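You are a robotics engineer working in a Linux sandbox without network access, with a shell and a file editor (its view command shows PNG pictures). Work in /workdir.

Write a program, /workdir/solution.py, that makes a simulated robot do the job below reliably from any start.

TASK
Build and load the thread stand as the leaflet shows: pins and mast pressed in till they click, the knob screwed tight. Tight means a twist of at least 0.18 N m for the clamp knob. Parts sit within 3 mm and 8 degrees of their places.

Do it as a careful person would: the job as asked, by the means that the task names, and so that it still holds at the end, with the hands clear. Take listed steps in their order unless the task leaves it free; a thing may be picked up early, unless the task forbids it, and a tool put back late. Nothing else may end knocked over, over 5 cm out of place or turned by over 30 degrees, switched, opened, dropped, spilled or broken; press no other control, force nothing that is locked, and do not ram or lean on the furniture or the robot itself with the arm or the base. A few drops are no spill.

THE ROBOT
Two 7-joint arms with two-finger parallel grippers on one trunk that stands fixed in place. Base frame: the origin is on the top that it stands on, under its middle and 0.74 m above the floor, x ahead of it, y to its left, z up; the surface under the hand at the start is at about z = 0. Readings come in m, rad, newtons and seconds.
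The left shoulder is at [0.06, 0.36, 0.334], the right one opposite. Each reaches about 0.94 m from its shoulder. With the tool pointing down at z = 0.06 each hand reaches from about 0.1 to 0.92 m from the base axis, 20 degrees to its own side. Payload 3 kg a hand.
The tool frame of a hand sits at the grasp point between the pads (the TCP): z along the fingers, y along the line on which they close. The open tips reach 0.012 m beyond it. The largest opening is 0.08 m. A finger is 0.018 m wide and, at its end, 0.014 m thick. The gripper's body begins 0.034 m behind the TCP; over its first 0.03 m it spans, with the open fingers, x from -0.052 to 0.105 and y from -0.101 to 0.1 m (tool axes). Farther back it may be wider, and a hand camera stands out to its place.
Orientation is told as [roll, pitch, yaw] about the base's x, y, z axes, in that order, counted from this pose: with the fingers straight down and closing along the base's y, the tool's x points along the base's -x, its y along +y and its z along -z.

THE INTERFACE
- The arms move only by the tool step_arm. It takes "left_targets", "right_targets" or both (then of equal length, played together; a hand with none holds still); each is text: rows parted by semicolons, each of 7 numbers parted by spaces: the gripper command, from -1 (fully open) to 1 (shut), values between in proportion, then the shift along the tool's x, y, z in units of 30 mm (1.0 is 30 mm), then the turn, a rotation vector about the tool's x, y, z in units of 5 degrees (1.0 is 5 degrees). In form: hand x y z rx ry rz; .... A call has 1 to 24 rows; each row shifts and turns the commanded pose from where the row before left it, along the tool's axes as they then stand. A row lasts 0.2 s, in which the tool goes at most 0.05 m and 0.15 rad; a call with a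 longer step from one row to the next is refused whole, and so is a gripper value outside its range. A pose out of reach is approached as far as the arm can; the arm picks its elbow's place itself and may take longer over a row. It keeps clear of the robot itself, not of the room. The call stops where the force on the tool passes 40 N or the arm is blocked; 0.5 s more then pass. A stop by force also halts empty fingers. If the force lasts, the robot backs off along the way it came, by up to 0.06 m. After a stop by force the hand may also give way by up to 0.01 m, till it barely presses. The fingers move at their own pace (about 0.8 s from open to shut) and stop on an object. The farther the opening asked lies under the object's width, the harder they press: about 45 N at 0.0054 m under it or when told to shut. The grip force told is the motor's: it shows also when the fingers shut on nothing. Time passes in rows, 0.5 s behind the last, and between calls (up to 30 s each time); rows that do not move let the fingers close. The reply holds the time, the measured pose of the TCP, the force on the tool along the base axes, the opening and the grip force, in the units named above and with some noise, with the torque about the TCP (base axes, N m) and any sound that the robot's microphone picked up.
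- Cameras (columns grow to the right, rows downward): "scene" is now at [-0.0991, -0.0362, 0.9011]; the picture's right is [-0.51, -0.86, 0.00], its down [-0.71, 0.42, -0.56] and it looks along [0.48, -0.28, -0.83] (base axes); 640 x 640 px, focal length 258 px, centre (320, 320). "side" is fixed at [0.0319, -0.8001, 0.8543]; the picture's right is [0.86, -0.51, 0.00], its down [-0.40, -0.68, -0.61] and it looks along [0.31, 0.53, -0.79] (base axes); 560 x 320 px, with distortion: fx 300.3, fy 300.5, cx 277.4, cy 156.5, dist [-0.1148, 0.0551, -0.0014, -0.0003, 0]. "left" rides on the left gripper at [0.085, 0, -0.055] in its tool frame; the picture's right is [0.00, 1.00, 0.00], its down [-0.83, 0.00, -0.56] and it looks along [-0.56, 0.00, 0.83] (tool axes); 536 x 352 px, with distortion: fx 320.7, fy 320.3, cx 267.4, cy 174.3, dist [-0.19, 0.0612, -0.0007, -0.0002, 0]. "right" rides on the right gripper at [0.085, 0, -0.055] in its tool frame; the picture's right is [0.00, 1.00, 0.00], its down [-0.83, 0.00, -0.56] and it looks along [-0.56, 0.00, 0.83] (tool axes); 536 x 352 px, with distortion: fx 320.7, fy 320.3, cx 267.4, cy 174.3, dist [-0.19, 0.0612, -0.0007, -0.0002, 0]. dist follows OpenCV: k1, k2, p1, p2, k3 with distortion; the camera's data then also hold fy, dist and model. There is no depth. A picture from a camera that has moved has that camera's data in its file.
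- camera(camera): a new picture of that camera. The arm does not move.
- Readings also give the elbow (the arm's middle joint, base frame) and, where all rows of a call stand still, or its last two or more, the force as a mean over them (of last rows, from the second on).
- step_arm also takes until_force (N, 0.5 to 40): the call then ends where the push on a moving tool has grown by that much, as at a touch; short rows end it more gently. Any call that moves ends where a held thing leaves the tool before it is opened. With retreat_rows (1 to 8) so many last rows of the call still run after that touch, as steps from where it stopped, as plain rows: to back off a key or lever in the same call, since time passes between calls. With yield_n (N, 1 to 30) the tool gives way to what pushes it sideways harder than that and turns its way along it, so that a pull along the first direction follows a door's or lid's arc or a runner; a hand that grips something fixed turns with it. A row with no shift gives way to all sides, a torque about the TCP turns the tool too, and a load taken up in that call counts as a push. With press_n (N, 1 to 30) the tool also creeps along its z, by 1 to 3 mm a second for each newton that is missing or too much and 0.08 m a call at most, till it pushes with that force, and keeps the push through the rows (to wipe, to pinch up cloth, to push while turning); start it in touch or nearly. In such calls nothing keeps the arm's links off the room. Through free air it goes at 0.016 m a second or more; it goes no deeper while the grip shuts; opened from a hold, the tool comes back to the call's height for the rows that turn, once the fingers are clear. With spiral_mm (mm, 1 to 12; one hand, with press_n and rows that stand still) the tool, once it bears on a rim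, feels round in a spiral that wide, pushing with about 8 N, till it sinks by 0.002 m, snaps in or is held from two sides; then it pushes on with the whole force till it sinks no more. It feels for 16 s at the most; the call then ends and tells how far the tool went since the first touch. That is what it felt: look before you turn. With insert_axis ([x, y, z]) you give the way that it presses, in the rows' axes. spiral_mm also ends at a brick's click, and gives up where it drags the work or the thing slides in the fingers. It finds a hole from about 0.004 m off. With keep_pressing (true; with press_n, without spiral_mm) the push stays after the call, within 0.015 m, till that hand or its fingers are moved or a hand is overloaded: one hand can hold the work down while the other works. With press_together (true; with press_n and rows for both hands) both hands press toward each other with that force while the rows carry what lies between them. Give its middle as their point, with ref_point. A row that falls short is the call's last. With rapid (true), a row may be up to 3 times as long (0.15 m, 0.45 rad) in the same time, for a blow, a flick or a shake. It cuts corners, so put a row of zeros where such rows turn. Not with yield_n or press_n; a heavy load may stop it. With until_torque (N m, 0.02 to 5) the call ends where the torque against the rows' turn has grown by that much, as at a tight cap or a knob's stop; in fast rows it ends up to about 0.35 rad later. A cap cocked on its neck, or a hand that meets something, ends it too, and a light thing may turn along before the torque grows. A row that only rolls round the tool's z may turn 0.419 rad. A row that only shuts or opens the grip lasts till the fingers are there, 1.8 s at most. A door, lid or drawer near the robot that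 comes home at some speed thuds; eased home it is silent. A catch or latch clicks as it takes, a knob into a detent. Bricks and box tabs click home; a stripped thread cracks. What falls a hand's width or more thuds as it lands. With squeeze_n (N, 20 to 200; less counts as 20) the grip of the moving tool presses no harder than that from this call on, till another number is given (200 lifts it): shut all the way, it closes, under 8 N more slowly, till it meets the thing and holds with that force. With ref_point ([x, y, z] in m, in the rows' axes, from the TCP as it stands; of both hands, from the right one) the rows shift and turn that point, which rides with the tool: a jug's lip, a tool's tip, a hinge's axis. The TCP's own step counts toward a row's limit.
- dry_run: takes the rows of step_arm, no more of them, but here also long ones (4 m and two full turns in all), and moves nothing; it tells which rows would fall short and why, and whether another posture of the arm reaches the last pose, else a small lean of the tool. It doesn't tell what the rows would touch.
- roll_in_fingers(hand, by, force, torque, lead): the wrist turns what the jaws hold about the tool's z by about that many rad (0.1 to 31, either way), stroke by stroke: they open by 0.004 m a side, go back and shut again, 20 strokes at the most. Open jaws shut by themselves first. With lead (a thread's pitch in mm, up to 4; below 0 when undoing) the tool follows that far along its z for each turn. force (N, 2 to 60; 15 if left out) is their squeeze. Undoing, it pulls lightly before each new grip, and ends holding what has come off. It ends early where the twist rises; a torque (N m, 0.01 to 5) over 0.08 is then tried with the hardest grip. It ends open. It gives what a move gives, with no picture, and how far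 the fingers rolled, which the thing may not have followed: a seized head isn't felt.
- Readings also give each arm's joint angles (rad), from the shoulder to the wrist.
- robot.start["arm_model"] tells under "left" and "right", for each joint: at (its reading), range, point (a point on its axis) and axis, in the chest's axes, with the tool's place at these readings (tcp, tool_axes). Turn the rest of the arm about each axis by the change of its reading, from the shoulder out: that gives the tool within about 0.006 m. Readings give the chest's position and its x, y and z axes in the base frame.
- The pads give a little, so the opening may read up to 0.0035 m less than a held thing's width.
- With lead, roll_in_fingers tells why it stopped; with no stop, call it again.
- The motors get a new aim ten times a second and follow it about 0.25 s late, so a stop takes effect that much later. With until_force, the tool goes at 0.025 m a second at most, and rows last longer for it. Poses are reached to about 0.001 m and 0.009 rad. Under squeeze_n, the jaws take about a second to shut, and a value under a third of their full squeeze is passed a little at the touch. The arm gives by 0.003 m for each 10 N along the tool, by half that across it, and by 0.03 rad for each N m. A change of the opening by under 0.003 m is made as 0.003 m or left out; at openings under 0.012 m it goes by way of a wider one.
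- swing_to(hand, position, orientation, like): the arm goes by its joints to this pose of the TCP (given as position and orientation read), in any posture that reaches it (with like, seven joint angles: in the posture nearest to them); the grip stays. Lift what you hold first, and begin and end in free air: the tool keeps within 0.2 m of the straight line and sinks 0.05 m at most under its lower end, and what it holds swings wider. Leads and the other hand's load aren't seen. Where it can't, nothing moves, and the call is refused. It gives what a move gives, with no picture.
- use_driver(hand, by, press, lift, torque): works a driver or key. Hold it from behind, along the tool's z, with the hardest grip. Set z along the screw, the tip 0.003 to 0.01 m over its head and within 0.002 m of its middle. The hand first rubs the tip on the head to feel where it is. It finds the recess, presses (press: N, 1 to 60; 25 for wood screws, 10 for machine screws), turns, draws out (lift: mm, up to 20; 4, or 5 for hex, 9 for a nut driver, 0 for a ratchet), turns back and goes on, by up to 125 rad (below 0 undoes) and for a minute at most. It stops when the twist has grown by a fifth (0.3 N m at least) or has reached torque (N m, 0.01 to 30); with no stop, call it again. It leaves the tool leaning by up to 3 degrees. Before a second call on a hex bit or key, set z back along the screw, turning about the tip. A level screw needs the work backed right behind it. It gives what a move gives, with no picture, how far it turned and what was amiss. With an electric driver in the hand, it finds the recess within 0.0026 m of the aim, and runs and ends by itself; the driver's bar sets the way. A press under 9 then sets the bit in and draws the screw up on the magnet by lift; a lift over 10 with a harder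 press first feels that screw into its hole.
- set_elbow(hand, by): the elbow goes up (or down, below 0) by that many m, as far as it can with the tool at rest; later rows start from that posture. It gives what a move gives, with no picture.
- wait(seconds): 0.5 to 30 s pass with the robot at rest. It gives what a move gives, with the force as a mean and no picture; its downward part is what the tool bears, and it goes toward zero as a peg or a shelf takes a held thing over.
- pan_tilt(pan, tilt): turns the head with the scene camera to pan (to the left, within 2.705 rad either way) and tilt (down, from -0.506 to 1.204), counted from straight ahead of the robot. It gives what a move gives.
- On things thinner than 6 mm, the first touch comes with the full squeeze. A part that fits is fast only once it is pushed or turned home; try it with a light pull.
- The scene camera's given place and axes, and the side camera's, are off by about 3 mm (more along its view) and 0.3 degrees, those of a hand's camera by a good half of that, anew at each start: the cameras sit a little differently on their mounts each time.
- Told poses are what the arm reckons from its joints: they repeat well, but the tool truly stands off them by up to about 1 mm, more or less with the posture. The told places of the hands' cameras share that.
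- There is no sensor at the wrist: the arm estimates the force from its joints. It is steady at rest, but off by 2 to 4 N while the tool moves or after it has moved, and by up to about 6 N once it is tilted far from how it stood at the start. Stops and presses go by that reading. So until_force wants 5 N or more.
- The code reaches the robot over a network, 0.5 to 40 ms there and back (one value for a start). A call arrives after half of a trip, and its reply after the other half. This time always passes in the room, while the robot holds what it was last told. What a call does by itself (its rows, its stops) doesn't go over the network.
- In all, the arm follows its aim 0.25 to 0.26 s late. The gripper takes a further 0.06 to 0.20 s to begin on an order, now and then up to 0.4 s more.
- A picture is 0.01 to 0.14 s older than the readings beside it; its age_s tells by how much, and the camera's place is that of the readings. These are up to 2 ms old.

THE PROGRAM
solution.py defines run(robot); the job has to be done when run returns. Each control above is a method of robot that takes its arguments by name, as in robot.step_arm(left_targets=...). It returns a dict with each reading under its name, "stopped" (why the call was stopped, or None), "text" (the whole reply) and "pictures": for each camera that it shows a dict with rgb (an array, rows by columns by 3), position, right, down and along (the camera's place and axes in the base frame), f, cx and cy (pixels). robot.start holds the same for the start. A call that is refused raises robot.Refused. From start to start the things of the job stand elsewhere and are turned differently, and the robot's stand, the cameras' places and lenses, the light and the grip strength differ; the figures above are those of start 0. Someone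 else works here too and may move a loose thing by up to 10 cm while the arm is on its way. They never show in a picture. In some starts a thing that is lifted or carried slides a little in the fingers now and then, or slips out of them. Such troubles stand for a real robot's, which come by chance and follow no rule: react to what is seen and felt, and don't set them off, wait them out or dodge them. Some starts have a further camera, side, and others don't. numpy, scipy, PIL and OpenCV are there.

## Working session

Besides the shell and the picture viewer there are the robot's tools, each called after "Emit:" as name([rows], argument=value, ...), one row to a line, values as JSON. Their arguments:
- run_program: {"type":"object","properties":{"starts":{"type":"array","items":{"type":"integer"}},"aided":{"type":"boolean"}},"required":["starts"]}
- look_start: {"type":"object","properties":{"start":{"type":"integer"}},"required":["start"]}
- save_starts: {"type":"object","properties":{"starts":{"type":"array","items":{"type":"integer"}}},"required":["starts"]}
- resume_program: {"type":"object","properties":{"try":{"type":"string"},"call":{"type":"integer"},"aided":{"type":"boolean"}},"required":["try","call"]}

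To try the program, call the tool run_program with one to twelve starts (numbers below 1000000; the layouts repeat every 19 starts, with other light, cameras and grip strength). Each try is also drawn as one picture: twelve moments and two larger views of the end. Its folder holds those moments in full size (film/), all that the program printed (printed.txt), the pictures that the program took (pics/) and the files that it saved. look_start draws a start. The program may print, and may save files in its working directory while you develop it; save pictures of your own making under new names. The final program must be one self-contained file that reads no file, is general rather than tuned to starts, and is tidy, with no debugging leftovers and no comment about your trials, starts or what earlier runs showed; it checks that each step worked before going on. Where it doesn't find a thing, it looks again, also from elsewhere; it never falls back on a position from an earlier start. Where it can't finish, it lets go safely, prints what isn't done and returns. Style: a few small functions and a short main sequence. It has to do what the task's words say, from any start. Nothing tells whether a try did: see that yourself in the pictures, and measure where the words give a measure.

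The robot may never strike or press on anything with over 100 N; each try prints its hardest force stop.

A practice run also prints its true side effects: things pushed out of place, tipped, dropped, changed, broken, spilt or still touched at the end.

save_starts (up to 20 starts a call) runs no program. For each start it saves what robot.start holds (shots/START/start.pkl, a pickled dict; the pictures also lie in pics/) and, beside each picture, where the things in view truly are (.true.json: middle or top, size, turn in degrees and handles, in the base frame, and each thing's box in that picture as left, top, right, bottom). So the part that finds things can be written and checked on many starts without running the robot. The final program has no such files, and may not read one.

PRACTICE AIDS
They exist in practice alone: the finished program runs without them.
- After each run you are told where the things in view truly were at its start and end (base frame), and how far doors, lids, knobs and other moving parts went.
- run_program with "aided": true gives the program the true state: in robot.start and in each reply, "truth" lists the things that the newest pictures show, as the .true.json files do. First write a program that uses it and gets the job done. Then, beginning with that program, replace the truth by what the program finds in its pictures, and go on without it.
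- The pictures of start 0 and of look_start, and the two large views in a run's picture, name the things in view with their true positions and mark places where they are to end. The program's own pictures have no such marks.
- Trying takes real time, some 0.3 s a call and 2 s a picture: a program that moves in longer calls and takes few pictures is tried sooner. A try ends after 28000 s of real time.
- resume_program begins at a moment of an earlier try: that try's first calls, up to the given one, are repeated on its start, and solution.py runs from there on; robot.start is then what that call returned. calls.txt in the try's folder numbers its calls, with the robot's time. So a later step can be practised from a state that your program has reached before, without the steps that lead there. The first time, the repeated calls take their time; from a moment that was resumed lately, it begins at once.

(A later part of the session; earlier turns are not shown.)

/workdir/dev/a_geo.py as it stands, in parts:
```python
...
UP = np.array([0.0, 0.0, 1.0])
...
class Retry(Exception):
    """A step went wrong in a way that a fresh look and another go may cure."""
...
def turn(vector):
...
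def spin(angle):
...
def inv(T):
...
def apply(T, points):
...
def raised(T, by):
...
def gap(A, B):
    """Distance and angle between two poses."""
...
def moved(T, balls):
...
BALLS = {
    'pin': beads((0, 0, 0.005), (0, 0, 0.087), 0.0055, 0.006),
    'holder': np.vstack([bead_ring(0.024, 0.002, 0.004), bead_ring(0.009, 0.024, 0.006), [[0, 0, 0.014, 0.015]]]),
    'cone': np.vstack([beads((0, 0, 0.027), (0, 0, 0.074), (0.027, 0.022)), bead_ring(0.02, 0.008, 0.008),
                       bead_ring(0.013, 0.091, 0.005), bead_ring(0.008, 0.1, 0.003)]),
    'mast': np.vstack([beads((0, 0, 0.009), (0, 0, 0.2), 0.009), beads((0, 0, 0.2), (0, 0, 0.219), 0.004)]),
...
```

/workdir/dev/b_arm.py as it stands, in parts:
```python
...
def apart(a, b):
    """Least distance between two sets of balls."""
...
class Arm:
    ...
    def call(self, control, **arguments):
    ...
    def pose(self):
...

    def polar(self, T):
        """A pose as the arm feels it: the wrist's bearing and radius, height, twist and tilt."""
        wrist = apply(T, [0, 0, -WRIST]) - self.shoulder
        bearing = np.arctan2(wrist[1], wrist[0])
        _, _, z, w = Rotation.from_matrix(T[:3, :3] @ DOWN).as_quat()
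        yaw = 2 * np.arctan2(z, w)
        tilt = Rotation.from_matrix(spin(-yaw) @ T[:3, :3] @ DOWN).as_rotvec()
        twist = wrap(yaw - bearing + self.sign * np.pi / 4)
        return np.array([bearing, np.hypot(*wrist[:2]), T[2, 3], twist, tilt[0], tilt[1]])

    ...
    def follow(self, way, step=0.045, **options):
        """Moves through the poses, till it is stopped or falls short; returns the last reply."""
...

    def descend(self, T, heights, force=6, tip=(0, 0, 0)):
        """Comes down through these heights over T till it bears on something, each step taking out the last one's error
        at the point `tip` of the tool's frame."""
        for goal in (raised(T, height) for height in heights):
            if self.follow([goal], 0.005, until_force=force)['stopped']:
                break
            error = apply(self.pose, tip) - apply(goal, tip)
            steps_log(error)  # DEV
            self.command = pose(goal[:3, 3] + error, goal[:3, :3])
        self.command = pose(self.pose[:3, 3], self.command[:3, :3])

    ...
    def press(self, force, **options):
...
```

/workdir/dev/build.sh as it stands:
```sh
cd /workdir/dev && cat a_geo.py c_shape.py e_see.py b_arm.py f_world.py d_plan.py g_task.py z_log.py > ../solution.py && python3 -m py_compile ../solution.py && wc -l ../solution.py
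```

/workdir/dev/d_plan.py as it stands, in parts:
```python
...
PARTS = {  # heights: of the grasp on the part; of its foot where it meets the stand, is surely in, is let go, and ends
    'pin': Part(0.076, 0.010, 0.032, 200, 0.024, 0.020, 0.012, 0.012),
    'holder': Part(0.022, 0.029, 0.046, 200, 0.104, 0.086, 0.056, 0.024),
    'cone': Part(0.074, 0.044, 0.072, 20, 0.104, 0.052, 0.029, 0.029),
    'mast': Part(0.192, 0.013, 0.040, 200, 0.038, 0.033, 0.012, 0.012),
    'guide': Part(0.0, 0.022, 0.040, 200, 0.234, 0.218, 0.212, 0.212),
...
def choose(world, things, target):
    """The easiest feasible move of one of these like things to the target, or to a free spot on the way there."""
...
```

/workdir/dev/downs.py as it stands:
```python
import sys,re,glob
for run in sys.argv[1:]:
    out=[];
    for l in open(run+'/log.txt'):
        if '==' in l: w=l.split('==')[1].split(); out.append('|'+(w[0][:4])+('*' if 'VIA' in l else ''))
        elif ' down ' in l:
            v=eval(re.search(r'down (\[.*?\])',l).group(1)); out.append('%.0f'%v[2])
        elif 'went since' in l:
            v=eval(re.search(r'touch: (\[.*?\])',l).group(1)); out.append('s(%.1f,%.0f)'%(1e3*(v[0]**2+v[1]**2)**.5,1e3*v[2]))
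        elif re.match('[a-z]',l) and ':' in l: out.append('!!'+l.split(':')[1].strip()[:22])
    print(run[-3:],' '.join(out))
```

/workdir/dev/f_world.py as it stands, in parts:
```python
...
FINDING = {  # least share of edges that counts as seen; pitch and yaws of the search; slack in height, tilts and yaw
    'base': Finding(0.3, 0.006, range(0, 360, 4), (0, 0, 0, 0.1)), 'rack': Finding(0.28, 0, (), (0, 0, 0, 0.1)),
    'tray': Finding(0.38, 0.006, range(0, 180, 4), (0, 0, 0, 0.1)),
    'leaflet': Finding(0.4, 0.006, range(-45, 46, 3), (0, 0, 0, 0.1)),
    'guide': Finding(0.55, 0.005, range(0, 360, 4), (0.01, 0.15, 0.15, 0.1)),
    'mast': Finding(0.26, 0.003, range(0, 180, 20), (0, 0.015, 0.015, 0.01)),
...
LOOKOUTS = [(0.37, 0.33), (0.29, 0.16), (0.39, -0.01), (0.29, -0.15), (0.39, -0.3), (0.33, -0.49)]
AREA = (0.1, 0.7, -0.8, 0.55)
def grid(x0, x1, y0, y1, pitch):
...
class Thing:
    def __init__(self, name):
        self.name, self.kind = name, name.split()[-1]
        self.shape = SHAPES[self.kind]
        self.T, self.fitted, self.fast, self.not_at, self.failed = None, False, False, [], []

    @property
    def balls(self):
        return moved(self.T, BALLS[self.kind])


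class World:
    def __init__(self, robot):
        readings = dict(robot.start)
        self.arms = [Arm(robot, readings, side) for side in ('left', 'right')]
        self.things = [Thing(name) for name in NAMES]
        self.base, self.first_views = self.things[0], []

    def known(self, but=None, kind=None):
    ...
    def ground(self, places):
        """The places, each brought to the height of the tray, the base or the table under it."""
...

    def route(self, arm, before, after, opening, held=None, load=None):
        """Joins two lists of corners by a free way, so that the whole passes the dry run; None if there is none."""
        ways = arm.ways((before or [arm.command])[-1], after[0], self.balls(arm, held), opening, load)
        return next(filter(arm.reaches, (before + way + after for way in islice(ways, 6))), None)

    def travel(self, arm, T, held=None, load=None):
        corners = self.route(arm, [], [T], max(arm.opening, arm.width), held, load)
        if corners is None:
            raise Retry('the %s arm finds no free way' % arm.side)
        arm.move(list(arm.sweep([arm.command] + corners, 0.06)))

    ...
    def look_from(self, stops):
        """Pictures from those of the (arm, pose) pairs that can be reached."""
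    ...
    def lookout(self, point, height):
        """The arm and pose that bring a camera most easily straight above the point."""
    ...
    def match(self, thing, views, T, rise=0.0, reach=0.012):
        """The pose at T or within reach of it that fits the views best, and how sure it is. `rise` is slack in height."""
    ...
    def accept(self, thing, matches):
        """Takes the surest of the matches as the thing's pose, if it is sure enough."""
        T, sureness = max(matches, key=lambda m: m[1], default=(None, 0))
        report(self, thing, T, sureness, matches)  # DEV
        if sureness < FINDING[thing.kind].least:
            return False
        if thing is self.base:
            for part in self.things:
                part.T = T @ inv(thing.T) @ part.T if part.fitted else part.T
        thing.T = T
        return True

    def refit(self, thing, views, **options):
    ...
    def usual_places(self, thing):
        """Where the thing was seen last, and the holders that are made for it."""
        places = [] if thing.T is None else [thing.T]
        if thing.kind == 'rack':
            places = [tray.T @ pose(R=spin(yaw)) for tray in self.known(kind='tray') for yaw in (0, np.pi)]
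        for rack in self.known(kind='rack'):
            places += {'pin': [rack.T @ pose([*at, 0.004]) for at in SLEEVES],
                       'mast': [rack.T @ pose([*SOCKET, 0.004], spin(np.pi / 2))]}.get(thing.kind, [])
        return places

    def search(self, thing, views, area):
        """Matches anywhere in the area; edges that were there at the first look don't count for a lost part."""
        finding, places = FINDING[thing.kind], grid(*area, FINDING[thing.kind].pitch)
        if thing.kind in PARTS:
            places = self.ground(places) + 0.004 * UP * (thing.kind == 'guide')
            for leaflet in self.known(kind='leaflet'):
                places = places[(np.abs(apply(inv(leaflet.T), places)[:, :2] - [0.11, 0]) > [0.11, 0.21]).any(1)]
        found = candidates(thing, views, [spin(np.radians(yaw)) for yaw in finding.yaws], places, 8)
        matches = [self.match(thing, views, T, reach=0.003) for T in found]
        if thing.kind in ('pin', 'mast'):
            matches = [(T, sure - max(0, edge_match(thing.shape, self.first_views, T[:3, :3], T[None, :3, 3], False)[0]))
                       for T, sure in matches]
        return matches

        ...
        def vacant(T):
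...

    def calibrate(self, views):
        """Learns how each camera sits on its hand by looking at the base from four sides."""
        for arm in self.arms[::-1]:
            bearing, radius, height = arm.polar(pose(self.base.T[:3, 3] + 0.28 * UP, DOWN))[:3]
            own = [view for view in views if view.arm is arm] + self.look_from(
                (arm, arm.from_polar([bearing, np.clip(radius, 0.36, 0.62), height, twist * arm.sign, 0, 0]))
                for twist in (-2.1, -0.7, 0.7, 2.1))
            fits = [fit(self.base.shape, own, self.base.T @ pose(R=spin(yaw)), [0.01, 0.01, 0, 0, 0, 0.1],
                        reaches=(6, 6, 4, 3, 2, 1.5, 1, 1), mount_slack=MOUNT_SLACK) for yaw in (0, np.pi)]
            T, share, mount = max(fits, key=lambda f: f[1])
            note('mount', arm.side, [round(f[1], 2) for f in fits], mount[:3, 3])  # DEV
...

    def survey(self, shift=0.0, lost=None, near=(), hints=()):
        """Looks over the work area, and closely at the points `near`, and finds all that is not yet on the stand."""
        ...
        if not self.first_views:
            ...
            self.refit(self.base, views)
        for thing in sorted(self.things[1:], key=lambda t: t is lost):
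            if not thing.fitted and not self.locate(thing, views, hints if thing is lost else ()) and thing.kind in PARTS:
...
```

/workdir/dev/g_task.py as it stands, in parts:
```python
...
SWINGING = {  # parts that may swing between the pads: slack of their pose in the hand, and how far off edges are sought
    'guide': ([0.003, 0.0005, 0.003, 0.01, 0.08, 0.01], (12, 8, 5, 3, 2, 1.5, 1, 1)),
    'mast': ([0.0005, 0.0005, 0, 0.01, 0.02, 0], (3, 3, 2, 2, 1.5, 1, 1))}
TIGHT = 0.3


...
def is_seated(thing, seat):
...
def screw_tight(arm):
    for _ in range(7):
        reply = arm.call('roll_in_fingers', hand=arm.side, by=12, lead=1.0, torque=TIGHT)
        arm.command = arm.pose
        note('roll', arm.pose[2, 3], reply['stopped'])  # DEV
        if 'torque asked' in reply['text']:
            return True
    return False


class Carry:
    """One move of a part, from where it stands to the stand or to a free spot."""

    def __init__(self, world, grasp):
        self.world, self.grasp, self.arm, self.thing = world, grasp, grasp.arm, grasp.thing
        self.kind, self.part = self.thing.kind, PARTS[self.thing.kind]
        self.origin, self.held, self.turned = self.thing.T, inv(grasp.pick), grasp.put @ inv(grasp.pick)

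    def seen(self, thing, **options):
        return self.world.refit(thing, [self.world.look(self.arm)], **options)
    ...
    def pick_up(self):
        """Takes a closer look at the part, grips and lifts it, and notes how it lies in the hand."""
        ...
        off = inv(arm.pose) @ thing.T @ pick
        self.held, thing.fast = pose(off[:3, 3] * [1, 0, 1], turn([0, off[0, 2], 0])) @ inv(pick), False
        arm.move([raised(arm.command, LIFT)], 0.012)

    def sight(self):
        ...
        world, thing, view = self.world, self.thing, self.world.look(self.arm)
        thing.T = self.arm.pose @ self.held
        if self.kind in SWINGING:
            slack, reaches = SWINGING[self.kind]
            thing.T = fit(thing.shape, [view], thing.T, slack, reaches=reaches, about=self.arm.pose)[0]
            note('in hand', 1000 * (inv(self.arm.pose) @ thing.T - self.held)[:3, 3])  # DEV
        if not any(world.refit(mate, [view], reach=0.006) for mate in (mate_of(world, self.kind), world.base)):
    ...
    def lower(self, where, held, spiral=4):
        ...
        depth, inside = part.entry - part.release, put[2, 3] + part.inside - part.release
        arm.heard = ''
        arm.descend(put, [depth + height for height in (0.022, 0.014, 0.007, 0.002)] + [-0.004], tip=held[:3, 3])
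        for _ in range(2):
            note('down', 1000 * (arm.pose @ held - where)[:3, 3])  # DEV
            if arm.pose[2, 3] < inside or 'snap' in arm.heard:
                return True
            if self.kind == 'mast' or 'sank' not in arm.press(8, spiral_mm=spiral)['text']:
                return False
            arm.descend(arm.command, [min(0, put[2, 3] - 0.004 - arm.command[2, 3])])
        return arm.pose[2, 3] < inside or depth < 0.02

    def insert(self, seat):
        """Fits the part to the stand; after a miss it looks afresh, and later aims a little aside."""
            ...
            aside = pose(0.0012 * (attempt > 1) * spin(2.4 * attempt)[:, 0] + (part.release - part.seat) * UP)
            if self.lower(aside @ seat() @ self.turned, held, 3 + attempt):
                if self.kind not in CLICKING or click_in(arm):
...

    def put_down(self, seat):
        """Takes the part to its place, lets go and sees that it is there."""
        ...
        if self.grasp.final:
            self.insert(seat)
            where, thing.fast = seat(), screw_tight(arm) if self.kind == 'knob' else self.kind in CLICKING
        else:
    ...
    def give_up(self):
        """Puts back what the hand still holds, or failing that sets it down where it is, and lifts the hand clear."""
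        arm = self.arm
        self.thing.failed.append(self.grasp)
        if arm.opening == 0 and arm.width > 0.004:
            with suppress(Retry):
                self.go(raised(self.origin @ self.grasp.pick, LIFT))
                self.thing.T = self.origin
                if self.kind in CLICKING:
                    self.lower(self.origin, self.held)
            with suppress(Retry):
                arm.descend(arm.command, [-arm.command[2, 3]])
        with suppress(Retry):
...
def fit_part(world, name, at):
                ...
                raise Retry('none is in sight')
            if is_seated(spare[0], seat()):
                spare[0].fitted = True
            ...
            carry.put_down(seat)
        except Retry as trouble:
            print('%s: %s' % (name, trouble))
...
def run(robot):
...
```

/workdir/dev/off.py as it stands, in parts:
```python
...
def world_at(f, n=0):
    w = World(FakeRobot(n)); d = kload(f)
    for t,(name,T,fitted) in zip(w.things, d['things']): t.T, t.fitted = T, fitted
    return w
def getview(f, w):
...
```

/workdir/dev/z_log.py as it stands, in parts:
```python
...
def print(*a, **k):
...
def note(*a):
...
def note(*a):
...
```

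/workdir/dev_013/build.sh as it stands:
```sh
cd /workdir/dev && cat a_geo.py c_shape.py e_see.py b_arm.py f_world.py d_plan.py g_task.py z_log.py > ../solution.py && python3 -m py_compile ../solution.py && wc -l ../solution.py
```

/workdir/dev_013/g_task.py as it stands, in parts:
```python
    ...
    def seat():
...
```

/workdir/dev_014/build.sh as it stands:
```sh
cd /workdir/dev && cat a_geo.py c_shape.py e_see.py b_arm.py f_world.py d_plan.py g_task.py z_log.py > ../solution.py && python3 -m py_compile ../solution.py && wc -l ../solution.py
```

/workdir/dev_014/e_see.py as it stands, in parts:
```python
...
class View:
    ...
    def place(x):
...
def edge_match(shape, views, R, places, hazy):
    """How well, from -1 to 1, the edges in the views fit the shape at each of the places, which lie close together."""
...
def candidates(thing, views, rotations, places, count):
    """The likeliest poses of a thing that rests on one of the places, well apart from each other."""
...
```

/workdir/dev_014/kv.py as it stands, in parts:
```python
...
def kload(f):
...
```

```bash
cd /workdir; cp -r dev dev_016; python - <<'E'
import re
def sub(f, a, b):
    s=open(f).read(); assert s.count(a)==1, (f,a,s.count(a)); open(f,'w').write(s.replace(a,b))
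B,F,G='dev/b_arm.py','dev/f_world.py','dev/g_task.py'
sub(B,'''    def polar(self, T):''','''    @property
    def holds(self):
        return self.width > 0.004 and self.readings[self.side + '_gripper_force'] > 5

    def polar(self, T):''')
sub(B,'''    def descend(self, T, heights, force=6, tip=(0, 0, 0)):''','''    def descend(self, T, heights, force=6, tip=(0, 0, 0), step=0.005):''')
sub(B,'''self.follow([goal], 0.005, until_force=force)''','''self.follow([goal], step, until_force=force)''')
sub(F,'''NAMES = ['base', 'tray', 'tray', 'leaflet', 'rack', 'red cone', 'blue cone', 'cream cone'] + ['holder'] * 3 + \\
        ['guide', 'mast', 'knob'] + ['pin'] * 3''','''NAMES = ['base', 'leaflet', 'tray', 'tray', 'rack',
         'red cone', 'blue cone', 'cream cone', 'holder', 'holder', 'holder', 'guide', 'mast', 'knob', 'pin', 'pin', 'pin']''')
sub(F,'''    def route(self, arm, before, after, opening, held=None, load=None):''','''    def route(self, arm, before, after, opening, held=None, load=None, tries=6):''')
sub(F,'''islice(ways, 6)''','''islice(ways, tries)''')
sub(F,'''max(arm.opening, arm.width), held, load)''','''max(arm.opening, arm.width), held, load, 40)''')
s=open(F).read()
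a=s.index('    def search(self'); b=s.index('    def calibrate(')
s=s[:a]+'''    def vacant(self, thing, T):
        """Whether no like thing stands at T, and the fingers have not come up empty there."""
        spots = [t.T for t in self.known(thing, thing.kind)] + thing.not_at
        return all(gap(T, spot)[0] > (0.1 if thing.kind == 'tray' else 0.012) for spot in spots)

    def roomy(self, thing, T):
        return all(apart(moved(T, BALLS[thing.kind]), t.balls) > -0.005 for t in self.known(thing) if t.kind in PARTS)

    def confirm(self, thing, views, hints=()):
        """Finds the thing at one of its usual or hinted places."""
        places = self.usual_places(thing) + list(hints)
        return self.accept(thing, [self.match(thing, views, T, reach=0.005) for T in places if self.vacant(thing, T)])

    def search(self, thing, views):
        """Finds the thing anywhere but on the leaflet. For thin parts, edges that were there at the first look don't count."""
        finding = FINDING[thing.kind]
        if not finding.pitch:
            return False
        places = grid(*AREA, finding.pitch)
        for leaflet in self.known(thing, 'leaflet'):
            places = places[(np.abs(apply(inv(leaflet.T), places)[:, :2] - [0.11, 0]) > [0.11, 0.21]).any(1)]
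        if thing.kind in PARTS:
            places = self.ground(places) + 0.004 * UP * (thing.kind == 'guide')
        found = candidates(thing, views, [spin(np.radians(yaw)) for yaw in finding.yaws], places, 12)
        matches = [self.match(thing, views, T, reach=0.003) for T in found if self.vacant(thing, T)]
        if thing.kind in ('pin', 'mast'):
            matches = [(T, sure - max(0, edge_match(thing.shape, self.first_views, T[:3, :3], T[None, :3, 3], False)[0]))
                       for T, sure in matches]
        return self.accept(thing, [(T, sure) for T, sure in matches
                                   if self.vacant(thing, T) and (thing.kind not in PARTS or self.roomy(thing, T))])

    def locate(self, thing, views):
        return self.confirm(thing, views) or self.search(thing, views)

'''+s[b:]
a=s.index('        for thing in sorted(self.things[1:]')
s=s[:a]+'''        for thing in self.things[1:]:
            if thing.kind not in PARTS:
                self.locate(thing, views)
        self.find_parts(views, lost, hints)
        self.first_views = self.first_views or views

    def find_parts(self, views, lost, hints):
        """Parts that don't show are still kept clear of where they were, all but the lost one."""
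        missing = {t: t.T for t in self.things
                   if t.kind in PARTS and not t.fitted and not self.confirm(t, views, hints if t is lost else ())}
        for thing in missing:
            thing.T = None
        for thing in missing:
            self.search(thing, views)
        for thing, last in missing.items():
            if thing.T is None and thing is not lost:
                thing.T = last
'''
open(F,'w').write(s)

sub(G,'''    for _ in range(7):
        reply = arm.call('roll_in_fingers', hand=arm.side, by=12, lead=1.0, torque=TIGHT)
        arm.command = arm.pose
        note('roll', arm.pose[2, 3], reply['stopped'])  # DEV
        if 'torque asked' in reply['text']:
            return True
    return False
''','''    """Turns the knob till the twist has risen; a rise before it has run down its thread is tried again."""
    top = arm.pose[2, 3]
    for _ in range(7):
        tight = 'torque asked' in arm.call('roll_in_fingers', hand=arm.side, by=12, lead=1.0, torque=TIGHT)['text']
        arm.command = arm.pose
        note('roll', arm.pose[2, 3], tight)  # DEV
        if tight and arm.pose[2, 3] < top - 0.004:
            break
    return tight
''')
sub(G,'''TIGHT = 0.3
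''','''TIGHT, TAPER = 0.3, 0.21
''')
sub(G,'''        self.origin, self.held, self.turned = self.thing.T, inv(grasp.pick), grasp.put @ inv(grasp.pick)
''','''        self.origin, self.held, self.turned = self.thing.T, inv(grasp.pick), grasp.put @ inv(grasp.pick)
        self.gripped = self.part.width
''')
sub(G,'''        self.held, thing.fast = pose(off[:3, 3] * [1, 0, 1], turn([0, off[0, 2], 0])) @ inv(pick), False
''','''        self.held = pose(off[:3, 3] * [1, 0, 1], turn([0, off[0, 2], 0])) @ inv(pick)
        self.gripped, thing.fast = arm.width, False
''')
sub(G,'''        thing.T = self.arm.pose @ self.held
        if self.kind in SWINGING:''','''        thing.T = self.arm.pose @ self.held
        if self.kind == 'cone':
            thing.T = raised(thing.T, np.clip((self.arm.width - self.gripped) / TAPER, -0.03, 0))
            note('slid', (self.arm.width - self.gripped) / TAPER)  # DEV
        if self.kind in SWINGING:''')
sub(G,'''        for _ in range(2):
            note('down', 1000 * (arm.pose @ held - where)[:3, 3])  # DEV
            if arm.pose[2, 3] < inside or 'snap' in arm.heard:
                return True
            if self.kind == 'mast' or 'sank' not in arm.press(8, spiral_mm=spiral)['text']:
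                return False
            arm.descend(arm.command, [min(0, put[2, 3] - 0.004 - arm.command[2, 3])])
        return arm.pose[2, 3] < inside or depth < 0.02
''','''        for feel in [] if self.kind == 'mast' else [{}, dict(spiral_mm=spiral), dict(spiral_mm=spiral)]:
            note('down', 1000 * (arm.pose @ held - where)[:3, 3])  # DEV
            if entered():
                break
            sank = 'sank' in arm.press(8, **feel)['text']
            if sank and self.kind == 'pin':
                return True
            if feel and not sank:
                break
            arm.descend(arm.command, [min(0, put[2, 3] - 0.004 - arm.command[2, 3])]) if sank else 0
        note('down', 1000 * (arm.pose @ held - where)[:3, 3])  # DEV
        return entered()
''')
sub(G,'''        arm.heard = ''
        arm.descend(put,''','''
        def entered():
            return arm.pose[2, 3] < inside or 'snap' in arm.heard

        arm.heard = ''
        arm.descend(put,''')
sub(G,'''        if arm.opening == 0 and arm.width > 0.004:''','''        if arm.holds:''')
sub(G,'''arm.descend(arm.command, [-arm.command[2, 3]])''','''arm.descend(arm.command, [-arm.command[2, 3]], step=0.002)''')
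s=open(G).read()
a=s.index('            if is_seated(spare[0], seat()):'); b=s.index("        except Retry as trouble")
s=s[:a]+'''            thing = spare[0]
            while not is_seated(thing, seat()):
                carry = Carry(world, choose(world, spare, raised(seat(), part.release - part.seat)))
                carry.pick_up()
                carry.put_down(seat)
                thing, spare = carry.thing, [carry.thing]
            thing.fitted = True
            return True
'''+s[b:]
open(G,'w').write(s)
E
sed -n '/^def fit_part/,$p' dev/g_task.py
```

```text
def fit_part(world, name, at):
    """One step of the leaflet, tried until the part is seen to sit in its place."""
    seat, part = partial(seat_of, world, name.split()[-1], at), PARTS[name.split()[-1]]
    for attempt in range(12):
        spare, carry = [t for t in world.known() if t.name == name and not t.fitted], None
        spare = [t for t in spare if np.linalg.norm((t.T - seat())[:2, 3]) < 0.03][:1] or spare
        try:
            if not spare:
                raise Retry('none is in sight')
            thing = spare[0]
            while not is_seated(thing, seat()):
                carry = Carry(world, choose(world, spare, raised(seat(), part.release - part.seat)))
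                carry.pick_up()
                carry.put_down(seat)
                thing, spare = carry.thing, [carry.thing]
            thing.fitted = True
            return True
        except Retry as trouble:
            print('%s: %s' % (name, trouble))
            note('RETRY')  # DEV
            recover(world, carry, seat, attempt)
    return False


def recover(world, carry, seat, attempt):
    """Frees the hand and looks again, most closely where the part was last in the hand."""
    lost = {}
    if carry:
        near = [carry.arm.pose[:2, 3] + 0.05 * spin(a + attempt)[:2, 0] for a in (0, 2.1, 4.2)]
        lost = dict(lost=carry.thing, near=near, hints=[carry.origin, seat()])
        carry.give_up()
    with suppress(Retry):
        world.survey(0.02 * (-1) ** attempt, **lost)


def look_round(world):
    """Surveys the table, from other points each time, until all things are found."""
    for arm in world.arms:
        arm.follow([raised(arm.command, max(0, 0.36 - arm.command[2, 3]))])
    for shift in (0, 0.03, -0.03):
        with suppress(Retry):
            world.survey(shift)
            if len(world.known()) == len(world.things):
                break
    return bool(world.first_views)


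def run(robot):
    world = World(robot)
    start_log(world)  # DEV
    steps = list(STEPS)
    if look_round(world):
        while steps and fit_part(world, *steps[0]):
            steps.pop(0)
    for arm in world.arms:
        with suppress(Retry):
            world.park(but=arm)
    print('Not done: ' + ', '.join(name for name, _ in steps) if steps else 'The thread stand is built and loaded.')
    end_log(world)  # DEV
```

```bash
cd /workdir; python - <<'E'
def sub(f, a, b):
    s=open(f).read(); assert s.count(a)==1, (f,a,s.count(a)); open(f,'w').write(s.replace(a,b))
B,F,G='dev/b_arm.py','dev/f_world.py','dev/g_task.py'
sub(F,'''        self.T, self.fitted, self.fast, self.not_at, self.failed = None, False, False, [], []
''','''        self.T, self.fitted, self.fast, self.lost_at = None, False, False, None
        self.hints, self.not_at, self.failed = [], [], []
''')
sub(F,'''        self.base, self.first_views = self.things[0], []''','''        self.base, self.first_views, self.surveys = self.things[0], [], 0''')
sub(F,'''        thing.T = T
        return True''','''        thing.T, thing.lost_at, thing.hints = T, None, []
        return True''')
sub(F,'''        """Where the thing was seen last, and the holders that are made for it."""
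        places = [] if thing.T is None else [thing.T]''','''        """Where the thing was seen last, was taken from or meant to go, and the holders that are made for it."""
        places = [T for T in (thing.T, *thing.hints) if T is not None]''')
sub(F,'''    def confirm(self, thing, views, hints=()):
        """Finds the thing at one of its usual or hinted places."""
        places = self.usual_places(thing) + list(hints)
        return self.accept(thing, [self.match(thing, views, T, reach=0.005) for T in places if self.vacant(thing, T)])
''','''    def confirm(self, thing, views):
        places = [T for T in self.usual_places(thing) if self.vacant(thing, T)]
        return self.accept(thing, [self.match(thing, views, T, reach=0.005) for T in places])
''')
s=open(F).read()
a=s.index('    def survey(self')
s=s[:a]+'''    def survey(self):
        """Looks over the work area, each time from other points, and closely where a part got lost; finds what is loose."""
        aside = [spin(2.4 * self.surveys + a)[:2, 0] for a in (0, 2.1, 4.2)]
        stops = [self.lookout(t.lost_at + 0.05 * way, 0.36) for t in self.things if t.lost_at is not None for way in aside]
        stops += [self.lookout(point + 0.03 * aside[0] * (self.surveys > 0), 0.43) for point in LOOKOUTS]
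        self.surveys += 1
        views = self.look_from(stops)
        if not self.locate(self.base, views):
            raise Retry('the base is not in sight')
        if not self.first_views:
            self.calibrate(views)
            self.refit(self.base, views)
        for thing in self.things[1:]:
            if thing.kind not in PARTS:
                self.locate(thing, views)
        self.find_parts(views)
        self.first_views = self.first_views or views

    def find_parts(self, views):
        """A part that doesn't show is still kept clear of where it was, unless it got lost."""
        missing = {t: t.T for t in self.things if t.kind in PARTS and not t.fitted and not self.confirm(t, views)}
        for thing in missing:
            thing.T = None
        for thing in missing:
            self.search(thing, views)
        for thing, last in missing.items():
            if thing.T is None and thing.lost_at is None:
                thing.T = last
'''
open(F,'w').write(s)

s=open(G).read()
a=s.index('def fit_part'); b=s.index('def run(robot)')
s=s[:a]+'''def move_part(world, name, seat):
    """Brings a part of this name to the seat, or to a free spot on the way there. Returns the part."""
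    spare = [t for t in world.things if t.name == name and not t.fitted]
    spare = [t for t in spare if np.linalg.norm((t.T - seat())[:2, 3]) < 0.03][:1] or spare
    if is_seated(spare[0], seat()):
        return spare[0]
    part = PARTS[spare[0].kind]
    carry = Carry(world, choose(world, spare, raised(seat(), part.release - part.seat)), seat)
    try:
        carry.pick_up()
        carry.put_down()
    except Retry:
        carry.give_up()
        raise
    return carry.thing


def fit_part(world, name, at):
    """One step of the leaflet, tried until the part is seen to sit in its place."""
    seat = partial(seat_of, world, name.split()[-1], at)
    for _ in range(12):
        try:
            for thing in world.things:
                if thing.T is None and thing.kind in PARTS:
                    raise Retry('the %s is not in sight' % thing.name)
            thing = move_part(world, name, seat)
            thing.fitted = is_seated(thing, seat())
            if thing.fitted:
                return True
        except Retry as trouble:
            print('%s: %s' % (name, trouble))
            note('RETRY')  # DEV
            with suppress(Retry):
                world.survey()
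    return False


def look_round(world):
    """Lifts the hands and surveys the table until all things are found. Tells whether the work can begin."""
    for arm in world.arms:
        arm.follow([raised(arm.command, max(0, 0.36 - arm.command[2, 3]))])
    for _ in range(4):
        with suppress(Retry):
            world.survey()
        if len(world.known()) == len(world.things):
            break
    return bool(world.first_views)


'''+s[b:]
open(G,'w').write(s)
sub(G,'''    def __init__(self, world, grasp):
        self.world, self.grasp, self.arm, self.thing = world, grasp, grasp.arm, grasp.thing''','''    def __init__(self, world, grasp, seat):
        self.world, self.grasp, self.seat, self.arm, self.thing = world, grasp, seat, grasp.arm, grasp.thing''')
sub(G,"def insert(self, seat):","def insert(self):")
sub(G,"aside @ seat() @","aside @ self.seat() @")
sub(G,"def put_down(self, seat):","def put_down(self):")
sub(G,"self.insert(seat)","self.insert()")
sub(G,"where, thing.fast = seat(),","where, thing.fast = self.seat(),")
sub(G,"not is_seated(thing, seat()):\n            raise","not is_seated(thing, self.seat()):\n            raise")
sub(G,'''        arm = self.arm
        self.thing.failed.append(self.grasp)
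''','''        arm, thing = self.arm, self.thing
        thing.lost_at, thing.hints = arm.pose[:2, 3], [self.origin, self.seat()]
        thing.failed.append(self.grasp)
''')
sub(G,"                self.thing.T = self.origin\n","                thing.T = self.origin\n")
sub(G,'''            sank = 'sank' in arm.press(8, **feel)['text']
            if sank and self.kind == 'pin':
                return True
            if feel and not sank:
                break
            arm.descend(arm.command, [min(0, put[2, 3] - 0.004 - arm.command[2, 3])]) if sank else 0
''','''            if 'sank' in arm.press(8, **feel)['text']:
                if self.kind == 'pin':
                    return True
                arm.descend(arm.command, [min(0, put[2, 3] - 0.004 - arm.command[2, 3])])
            elif feel:
                break
''')
E
sh dev/build.sh; python -c "import solution"; cat dev/t_sim.py | head -40; (python dev/t_sur.py runs/016_start137 runs/016_start136 runs/016_start150 &  python dev/t_sur.py runs/016_start138 runs/016_start147 runs/016_start140; wait) | cut -c1-700
```

```text
1210 ../solution.py
"""offline planning simulation over the true layouts; perception mocked, kinematics ideal"""
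exec(open('/workdir/dev/off.py').read())
LAY=pickle.load(open('/workdir/dev/layouts.pkl','rb'))
class Sim(FakeRobot):
    def __init__(s,n): super().__init__(n); s.dry=0; s.rows=0
    def dry_run(s,**k): s.dry+=1; return {'text':'ok'}
    def step_arm(s,**k):
        side='left' if 'left_targets' in k else 'right'; arm=s.w.arms[side=='right']; T=arm.pose
        for r in k[side+'_targets'].split(';'):
            v=np.array(r.split(),float); T=T@pose(v[1:4]*.03,turn(np.radians(v[4:]*5))); s.rows+=1
        width=(1-v[0])*.04 if v[0]<1 else s.width
        return {side+'_position':T[:3,3],side+'_orientation':Rotation.from_matrix(T[:3,:3]@DOWN).as_euler('xyz'),side+'_gripper_width':width,'stopped':None,'text':'snap' if 'press_n' in k else ''}
    def roll_in_fingers(s,**k): return {'text':'torque asked','stopped':'x'}
def simulate(n,jitter=None):
    global plan_log, fit
    r=Sim(n%19); w=r.w=World(r); items=list(LAY[n%19]); out=[]
    if jitter is not None: items=jitter(items)
    for t in w.things:
        i=[k for k,_ in items].index(t.name); t.T=items.pop(i)[1]
    w.look=lambda arm: None; w.refit=lambda *a,**k: True; fit=lambda sh,v,T,*a,**k:(T,1,None)
    def survey(*a,**k): out.append('RETRY')
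    w.survey=survey
    wind=[0]; ow=Arm.winding
    def plan_log(g):
        r.width=PARTS[g.thing.kind].width
        out.append('%s%s%s %.1f%s'%(g.thing.name[:2],g.arm.side[0].upper(),'' if g.final else '*VIA',g.cost,'/%d'%len(g.thing.failed) if g.thing.failed else ''))
    t0=time.time()
    for arm in w.arms: arm.follow([raised(arm.command, max(0, 0.36 - arm.command[2, 3]))])
    ok=all(fit_part(w,*st) for st in STEPS); w.park()
    print(n,'OK' if ok else 'FAIL','%.0fs rows %d dry %d'%(time.time()-t0,r.rows,r.dry),' '.join(out),flush=True)
if __name__=='__main__':
    for n in sys.argv[1:]: simulate(int(n))
start138 94s base 0.50/0.35 -0.3,-3.3 | base 0.70 -0.2,-0 | leafle 0.66/0.36 2.4,13.7 | tray 0.55/0.54 1,1.5 | tray 0.50/0.50 0.5,-0.6 | rack 0.48/0.15 -0,0.5 | mast 0.46 0.1,0.4 | pin 0.42/0.40 0.1,0.4 | pin 0.40/0.35 0.1,0.2 | pin 0.35 -0,0.7 | red co 0.63/0.11 -0.2,0.3 | blue c 0.63/0.12 -0,0.2 | cream  0.52/0.21 -0.3,0.3 | holder 0.67/0.67 0.1,-0.1 | holder 0.67/0.66 -0.2,-0 | holder 0.66/0.15 -0.8,0.7 | guide 0.65/0.49 0.4,0.5,0.8 | knob 0.61/0.28 -0.3,0.5 [[1.4, 1.3, 0.2], [-0.4, 1.0, 2.3]]
start147 87s base 0.55/0.33 -3.6,1.2 | base 0.67 0.3,0.5 | leafle 0.56/0.26 4.4,-9 | tray 0.59/0.57 2.6,1 | tray 0.54/0.44 1.1,0.2 | rack 0.51/0.18 1.4,0.6 | mast 0.38 1.3,0.5 | pin 0.47/0.39 1.2,0.3 | pin 0.39/0.35 1.2,0.6 | pin 0.35 1,0.3 | red co 0.66/0.14 0.9,0.3 | blue c 0.60/0.09 0.7,-0.3 | cream  0.60/0.27 0.8,-0.1 | holder 0.66/0.65 1.5,-0.1 | holder 0.65/0.64 1.1,0.1 | holder 0.64/0.17 1.4,0.4 | guide 0.67/0.51 1.2,0.7,0.5 | knob 0.56/0.21 1.3,0.3 [[2.6, 1.1, 2.4], [-0.4, 2.1, 0.6]]
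start140 89s base 0.50/0.36 0.1,-2.3 | base 0.67 -0.6,-0 | leafle 0.62/0.55 2.5,6.8 | tray 0.54/0.54 0.7,0.2 | tray 0.54/0.47 1.3,-1.1 | rack 0.48/0.15 -0.3,0.4 | mast 0.40 -0.8,0.7 | pin 0.40/0.40 -0.9,0.4 | pin 0.40/0.35 -0.3,0.8 | pin 0.35 -0.3,0.7 | red co 0.61/0.15 -0.2,-0.1 | blue c 0.57/0.07 0,-0.7 | cream  0.56/0.19 0.1,-0.6 | holder 0.67/0.67 -0.7,-0.9 | holder 0.67/0.64 0,-0.5 | holder 0.64/0.17 0.2,-0.4 | guide 0.68/0.52 0.1,0.6,-0.1 | knob 0.61/0.26 -0.1,0.6 [[0.7, -2.2, 3.7], [1.8, -0.9, 1.5]]
start137 98s base 0.53/0.40 1.2,0.3 | base 0.70 0.1,0.6 | leafle 0.69/0.50 2.8,1.8 | tray 0.54/0.53 1.1,2.7 | tray 0.46/0.41 0.8,1.9 | rack 0.47/0.18 0.1,1.2 | mast 0.46 0.5,1.1 | pin 0.47/0.46 -0.1,1.3 | pin 0.46/0.43 -0.2,0.8 | pin 0.43 -0.1,0.9 | red co 0.61/0.14 0.2,1.6 | blue c 0.56/0.10 0.1,1.6 | cream  0.53/0.18 0.3,1.5 | holder 0.65/0.64 0.4,1.3 | holder 0.64/0.63 0.4,1.1 | holder 0.63/0.15 0.1,1.3 | guide 0.72/0.54 -0.3,0.5,-1.3 | knob 0.52/0.22 0.2,0.3 [[2.4, -1.0, -1.7], [-0.8, -0.3, -5.7]]
start136 117s base 0.46/0.34 -0.9,-2.3 | base 0.71 -0.8,-0 | leafle 0.57/0.35 1.5,0.6 | tray 0.57/0.56 0.1,1.3 | tray 0.51/0.51 0.2,0.1 | rack 0.51/0.15 -0.7,0.8 | mast 0.35 -0.7,0.1 | pin 0.40/0.39 -0.5,0.4 | pin 0.39/0.37 -0.5,0.7 | pin 0.37 -0.7,0.9 | red co 0.65/0.15 -1,0.3 | blue c 0.58/0.15 -1,0.3 | cream  0.59/0.17 -1.2,0.3 | holder 0.66/0.65 -0.5,0.2 | holder 0.65/0.63 -0.6,-0 | holder 0.63/0.12 -1.4,0.3 | guide 0.68/0.50 -0.6,0.7,-1.6 | knob 0.61/0.21 -1,0.4 [[1.1, 1.9, 3.1], [-0.5, 1.2, -1.3]]
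start150 86s base 0.56/0.37 -0.2,-0.9 | base 0.65 -0.8,-1.7 | leafle 0.57/0.53 1.4,-2.1 | tray 0.53/0.53 0.4,-1.5 | tray 0.48/0.44 0.2,-1.3 | rack 0.53/0.16 -0.3,-0.9 | mast 0.43 0.1,-1.5 | pin 0.48/0.43 -0.2,-1.1 | pin 0.43/0.42 -0.2,-1.2 | pin 0.42 -0.2,-1.3 | red co 0.57/0.12 -0.8,-1 | blue c 0.55/0.12 -0.8,-0.9 | cream  0.49/0.17 -0.7,-1.1 | holder 0.64/0.61 -0.8,-1.3 | holder 0.61/0.61 -0.7,-1.4 | holder 0.61/0.19 -1,-1.4 | guide 0.63/0.49 -0.8,-1.1,-1.3 | knob 0.62/0.25 -0.4,-1.1 [[-0.5, -0.9, 0.3], [-1.5, -0.8, 1.6]]
```

```bash
cd /workdir; cat > dev/t15.py <<'E'
exec(open('/workdir/dev/off.py').read())
for run in sys.argv[1:]:
    fs=sorted(glob.glob(run+'/k*.pkl'))
    w=world_at(fs[15]); vs=[getview(f,w) for f in fs[:6]]
    d=kload(fs[15])
    for f in fs[14:60]:
        d=kload(f); w.arms[d['side']=='right'].mount=d['mount']
    truth=[T for v in vs for k,T,t in v.truth if k in('tray','rack')]
    for t in w.things:
        if t.name not in('base','leaflet'): t.T=None
    tray=[t for t in w.things if t.name=='tray'][0]
    def acc(thing,ms): 
        good=[s for T,s in ms if min(gap(T,U)[0] for U in truth)<0.01]
        bad=sorted([(round(s,2),T[:2,3].round(2).tolist(),round(min(gap(T,U)[0] for U in truth),3)) for T,s in ms if min(gap(T,U)[0] for U in truth)>=0.01],reverse=True)
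        print(run[-3:],np.round(good,2),bad[:2])
    w.accept=acc; w.search(tray,vs)
E
(python dev/t15.py runs/016_start1{33,36,37,38,40} & python dev/t15.py runs/016_start1{41,42,46,47,50}; wait) 2>&1 | sed 's/np.float64//g'
```

```text
141 [0.53 0.53 0.56 0.5  0.56 0.56] [((0.57), [0.58, -0.07], (0.31)), ((0.55), [0.58, 0.0], (0.359))]
142 [0.43 0.55 0.54 0.43 0.38 0.39] [((0.5), [0.6, -0.24], (0.388)), ((0.49), [0.6, -0.39], (0.311))]
146 [0.58 0.56 0.56 0.56 0.56 0.55 0.44] [((0.52), [0.59, -0.01], (0.321)), ((0.5), [0.59, -0.0], (0.323))]
147 [0.59 0.5  0.54 0.44 0.53 0.44 0.29] [((0.51), [0.28, -0.44], (0.061)), ((0.4), [0.6, -0.21], (0.334))]
150 [0.63 0.48 0.63 0.44 0.47 0.4  0.47 0.39 0.28] [((0.55), [0.58, -0.04], (0.302)), ((0.52), [0.58, 0.0], (0.326))]
133 [0.58 0.51 0.44 0.55 0.53 0.46] [((0.56), [0.58, -0.19], (0.334)), ((0.55), [0.58, -0.33], (0.303))]
136 [0.57 0.58 0.51 0.47 0.5  0.51] [((0.48), [0.59, -0.28], (0.288)), ((0.46), [0.59, -0.13], (0.368))]
137 [0.46 0.55 0.56 0.41] [((0.47), [0.64, -0.17], (0.369)), ((0.47), [0.59, -0.16], (0.331))]
138 [0.53 0.5  0.52 0.43 0.48 0.5 ] [((0.62), [0.59, 0.02], (0.372)), ((0.48), [0.63, 0.03], (0.396))]
140 [0.54 0.54 0.47 0.51 0.52 0.44 0.49 0.47 0.43 0.35] [((0.55), [0.59, 0.01], (0.336)), ((0.44), [0.59, -0.04], (0.304))]
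```

```bash
cd /workdir; python - <<'E'
s=open('dev/off.py').read()
s=s.replace("""    for t,(name,T,fitted) in zip(w.things, d['things']): t.T, t.fitted = T, fitted
""","""    items=list(d['things'])
    for t in w.things: _, t.T, t.fitted = items.pop([i[0] for i in items].index(t.name))
""")
open('dev/off.py','w').write(s)
E
(python dev/t15.py runs/016_start1{33,36,37,38,40} runs/014_start1{27,23,28} & python dev/t15.py runs/016_start1{41,42,46,47,50} runs/014_start1{17,32,22}; wait) 2>&1 | sed 's/np.float64//g'
```

```text
141 [0.53 0.56 0.49 0.56 0.55 0.56 0.56 0.52] [((0.36), [0.37, 0.33], (0.064)), ((0.3), [0.49, 0.28], (0.167))]
142 [0.43 0.54 0.54 0.43 0.5  0.38 0.54 0.39] [((0.32), [0.37, -0.58], (0.069)), ((0.31), [0.28, -0.57], (0.062))]
146 [0.59 0.58 0.51 0.56 0.54 0.54 0.5  0.56 0.55 0.51] [((0.39), [0.28, -0.19], (0.052)), ((0.34), [0.37, 0.38], (0.066))]
147 [0.59 0.51 0.54 0.54 0.57 0.44 0.53 0.44 0.47 0.29] [((0.35), [0.28, -0.44], (0.061)), ((0.28), [0.38, -0.44], (0.065))]
150 [0.53 0.48 0.53 0.44 0.47 0.53 0.5  0.4  0.47 0.39 0.28] [((0.28), [0.29, -0.25], (0.062))]
117 [0.56 0.49 0.55 0.5  0.55 0.51 0.56 0.51 0.41] [((0.35), [0.37, -0.44], (0.065)), ((0.3), [0.28, -0.45], (0.063))]
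132 [0.55 0.51 0.55 0.52 0.47 0.56 0.53 0.55 0.29] [((0.35), [0.37, 0.28], (0.063)), ((0.31), [0.28, -0.34], (0.062))]
122 [0.6  0.54 0.55 0.48 0.6  0.58 0.55 0.53] [((0.32), [0.49, 0.28], (0.169)), ((0.31), [0.49, 0.28], (0.168))]
133 [0.57 0.51 0.44 0.54 0.53 0.53 0.46 0.57] [((0.32), [0.37, -0.55], (0.068)), ((0.3), [0.29, -0.54], (0.057))]
136 [0.56 0.55 0.51 0.56 0.57 0.47 0.5  0.51 0.44] [((0.36), [0.58, 0.01], (0.282)), ((0.36), [0.37, -0.44], (0.063))]
137 [0.46 0.54 0.53 0.51 0.41 0.53 0.4 ] [((0.29), [0.39, -0.54], (0.059)), ((0.29), [0.3, -0.54], (0.056))]
138 [0.55 0.5  0.53 0.43 0.51 0.48 0.54 0.5 ] [((0.34), [0.37, 0.33], (0.063)), ((0.32), [0.37, -0.29], (0.063))]
140 [0.54 0.54 0.47 0.52 0.54 0.52 0.53 0.44 0.49 0.47 0.43 0.35] []
127 [0.52 0.55 0.47 0.48 0.51 0.48 0.45 0.48 0.5  0.43] [((0.36), [0.28, -0.19], (0.052)), ((0.27), [0.29, -0.24], (0.064))]
123 [0.48 0.54 0.55 0.51 0.4  0.54 0.38 0.41 0.21] [((0.35), [0.27, -0.57], (0.064)), ((0.33), [0.36, -0.58], (0.061))]
128 [0.55 0.53 0.5  0.6  0.49 0.55 0.5  0.5  0.44 0.4 ] [((0.32), [0.37, -0.45], (0.066)), ((0.32), [0.28, -0.45], (0.063))]
```

```bash
cd /workdir; python - <<'E'
def sub(f, a, b):
    s=open(f).read(); assert s.count(a)==1, (f,a,s.count(a)); open(f,'w').write(s.replace(a,b))
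sub('dev/g_task.py','''    for _ in range(4):
        with suppress(Retry):
            world.survey()
''','''    for _ in range(4):
        for tray in world.known(kind='tray'):
            tray.T = None
        with suppress(Retry):
            world.survey()
''')
E
sh dev/build.sh; timeout 500 python dev/t_sim.py 4 | cut -c1-300
```

```text
1212 ../solution.py
4 OK 15s rows 1367 dry 54 piR 1.2 piR 0.6 piR 0.6 hoL 0.7 hoL 0.5 hoR 0.5 reL 0.0 crL 0.1 blR 0.0 maR 0.2 guR 1.3 knR 1.2
```

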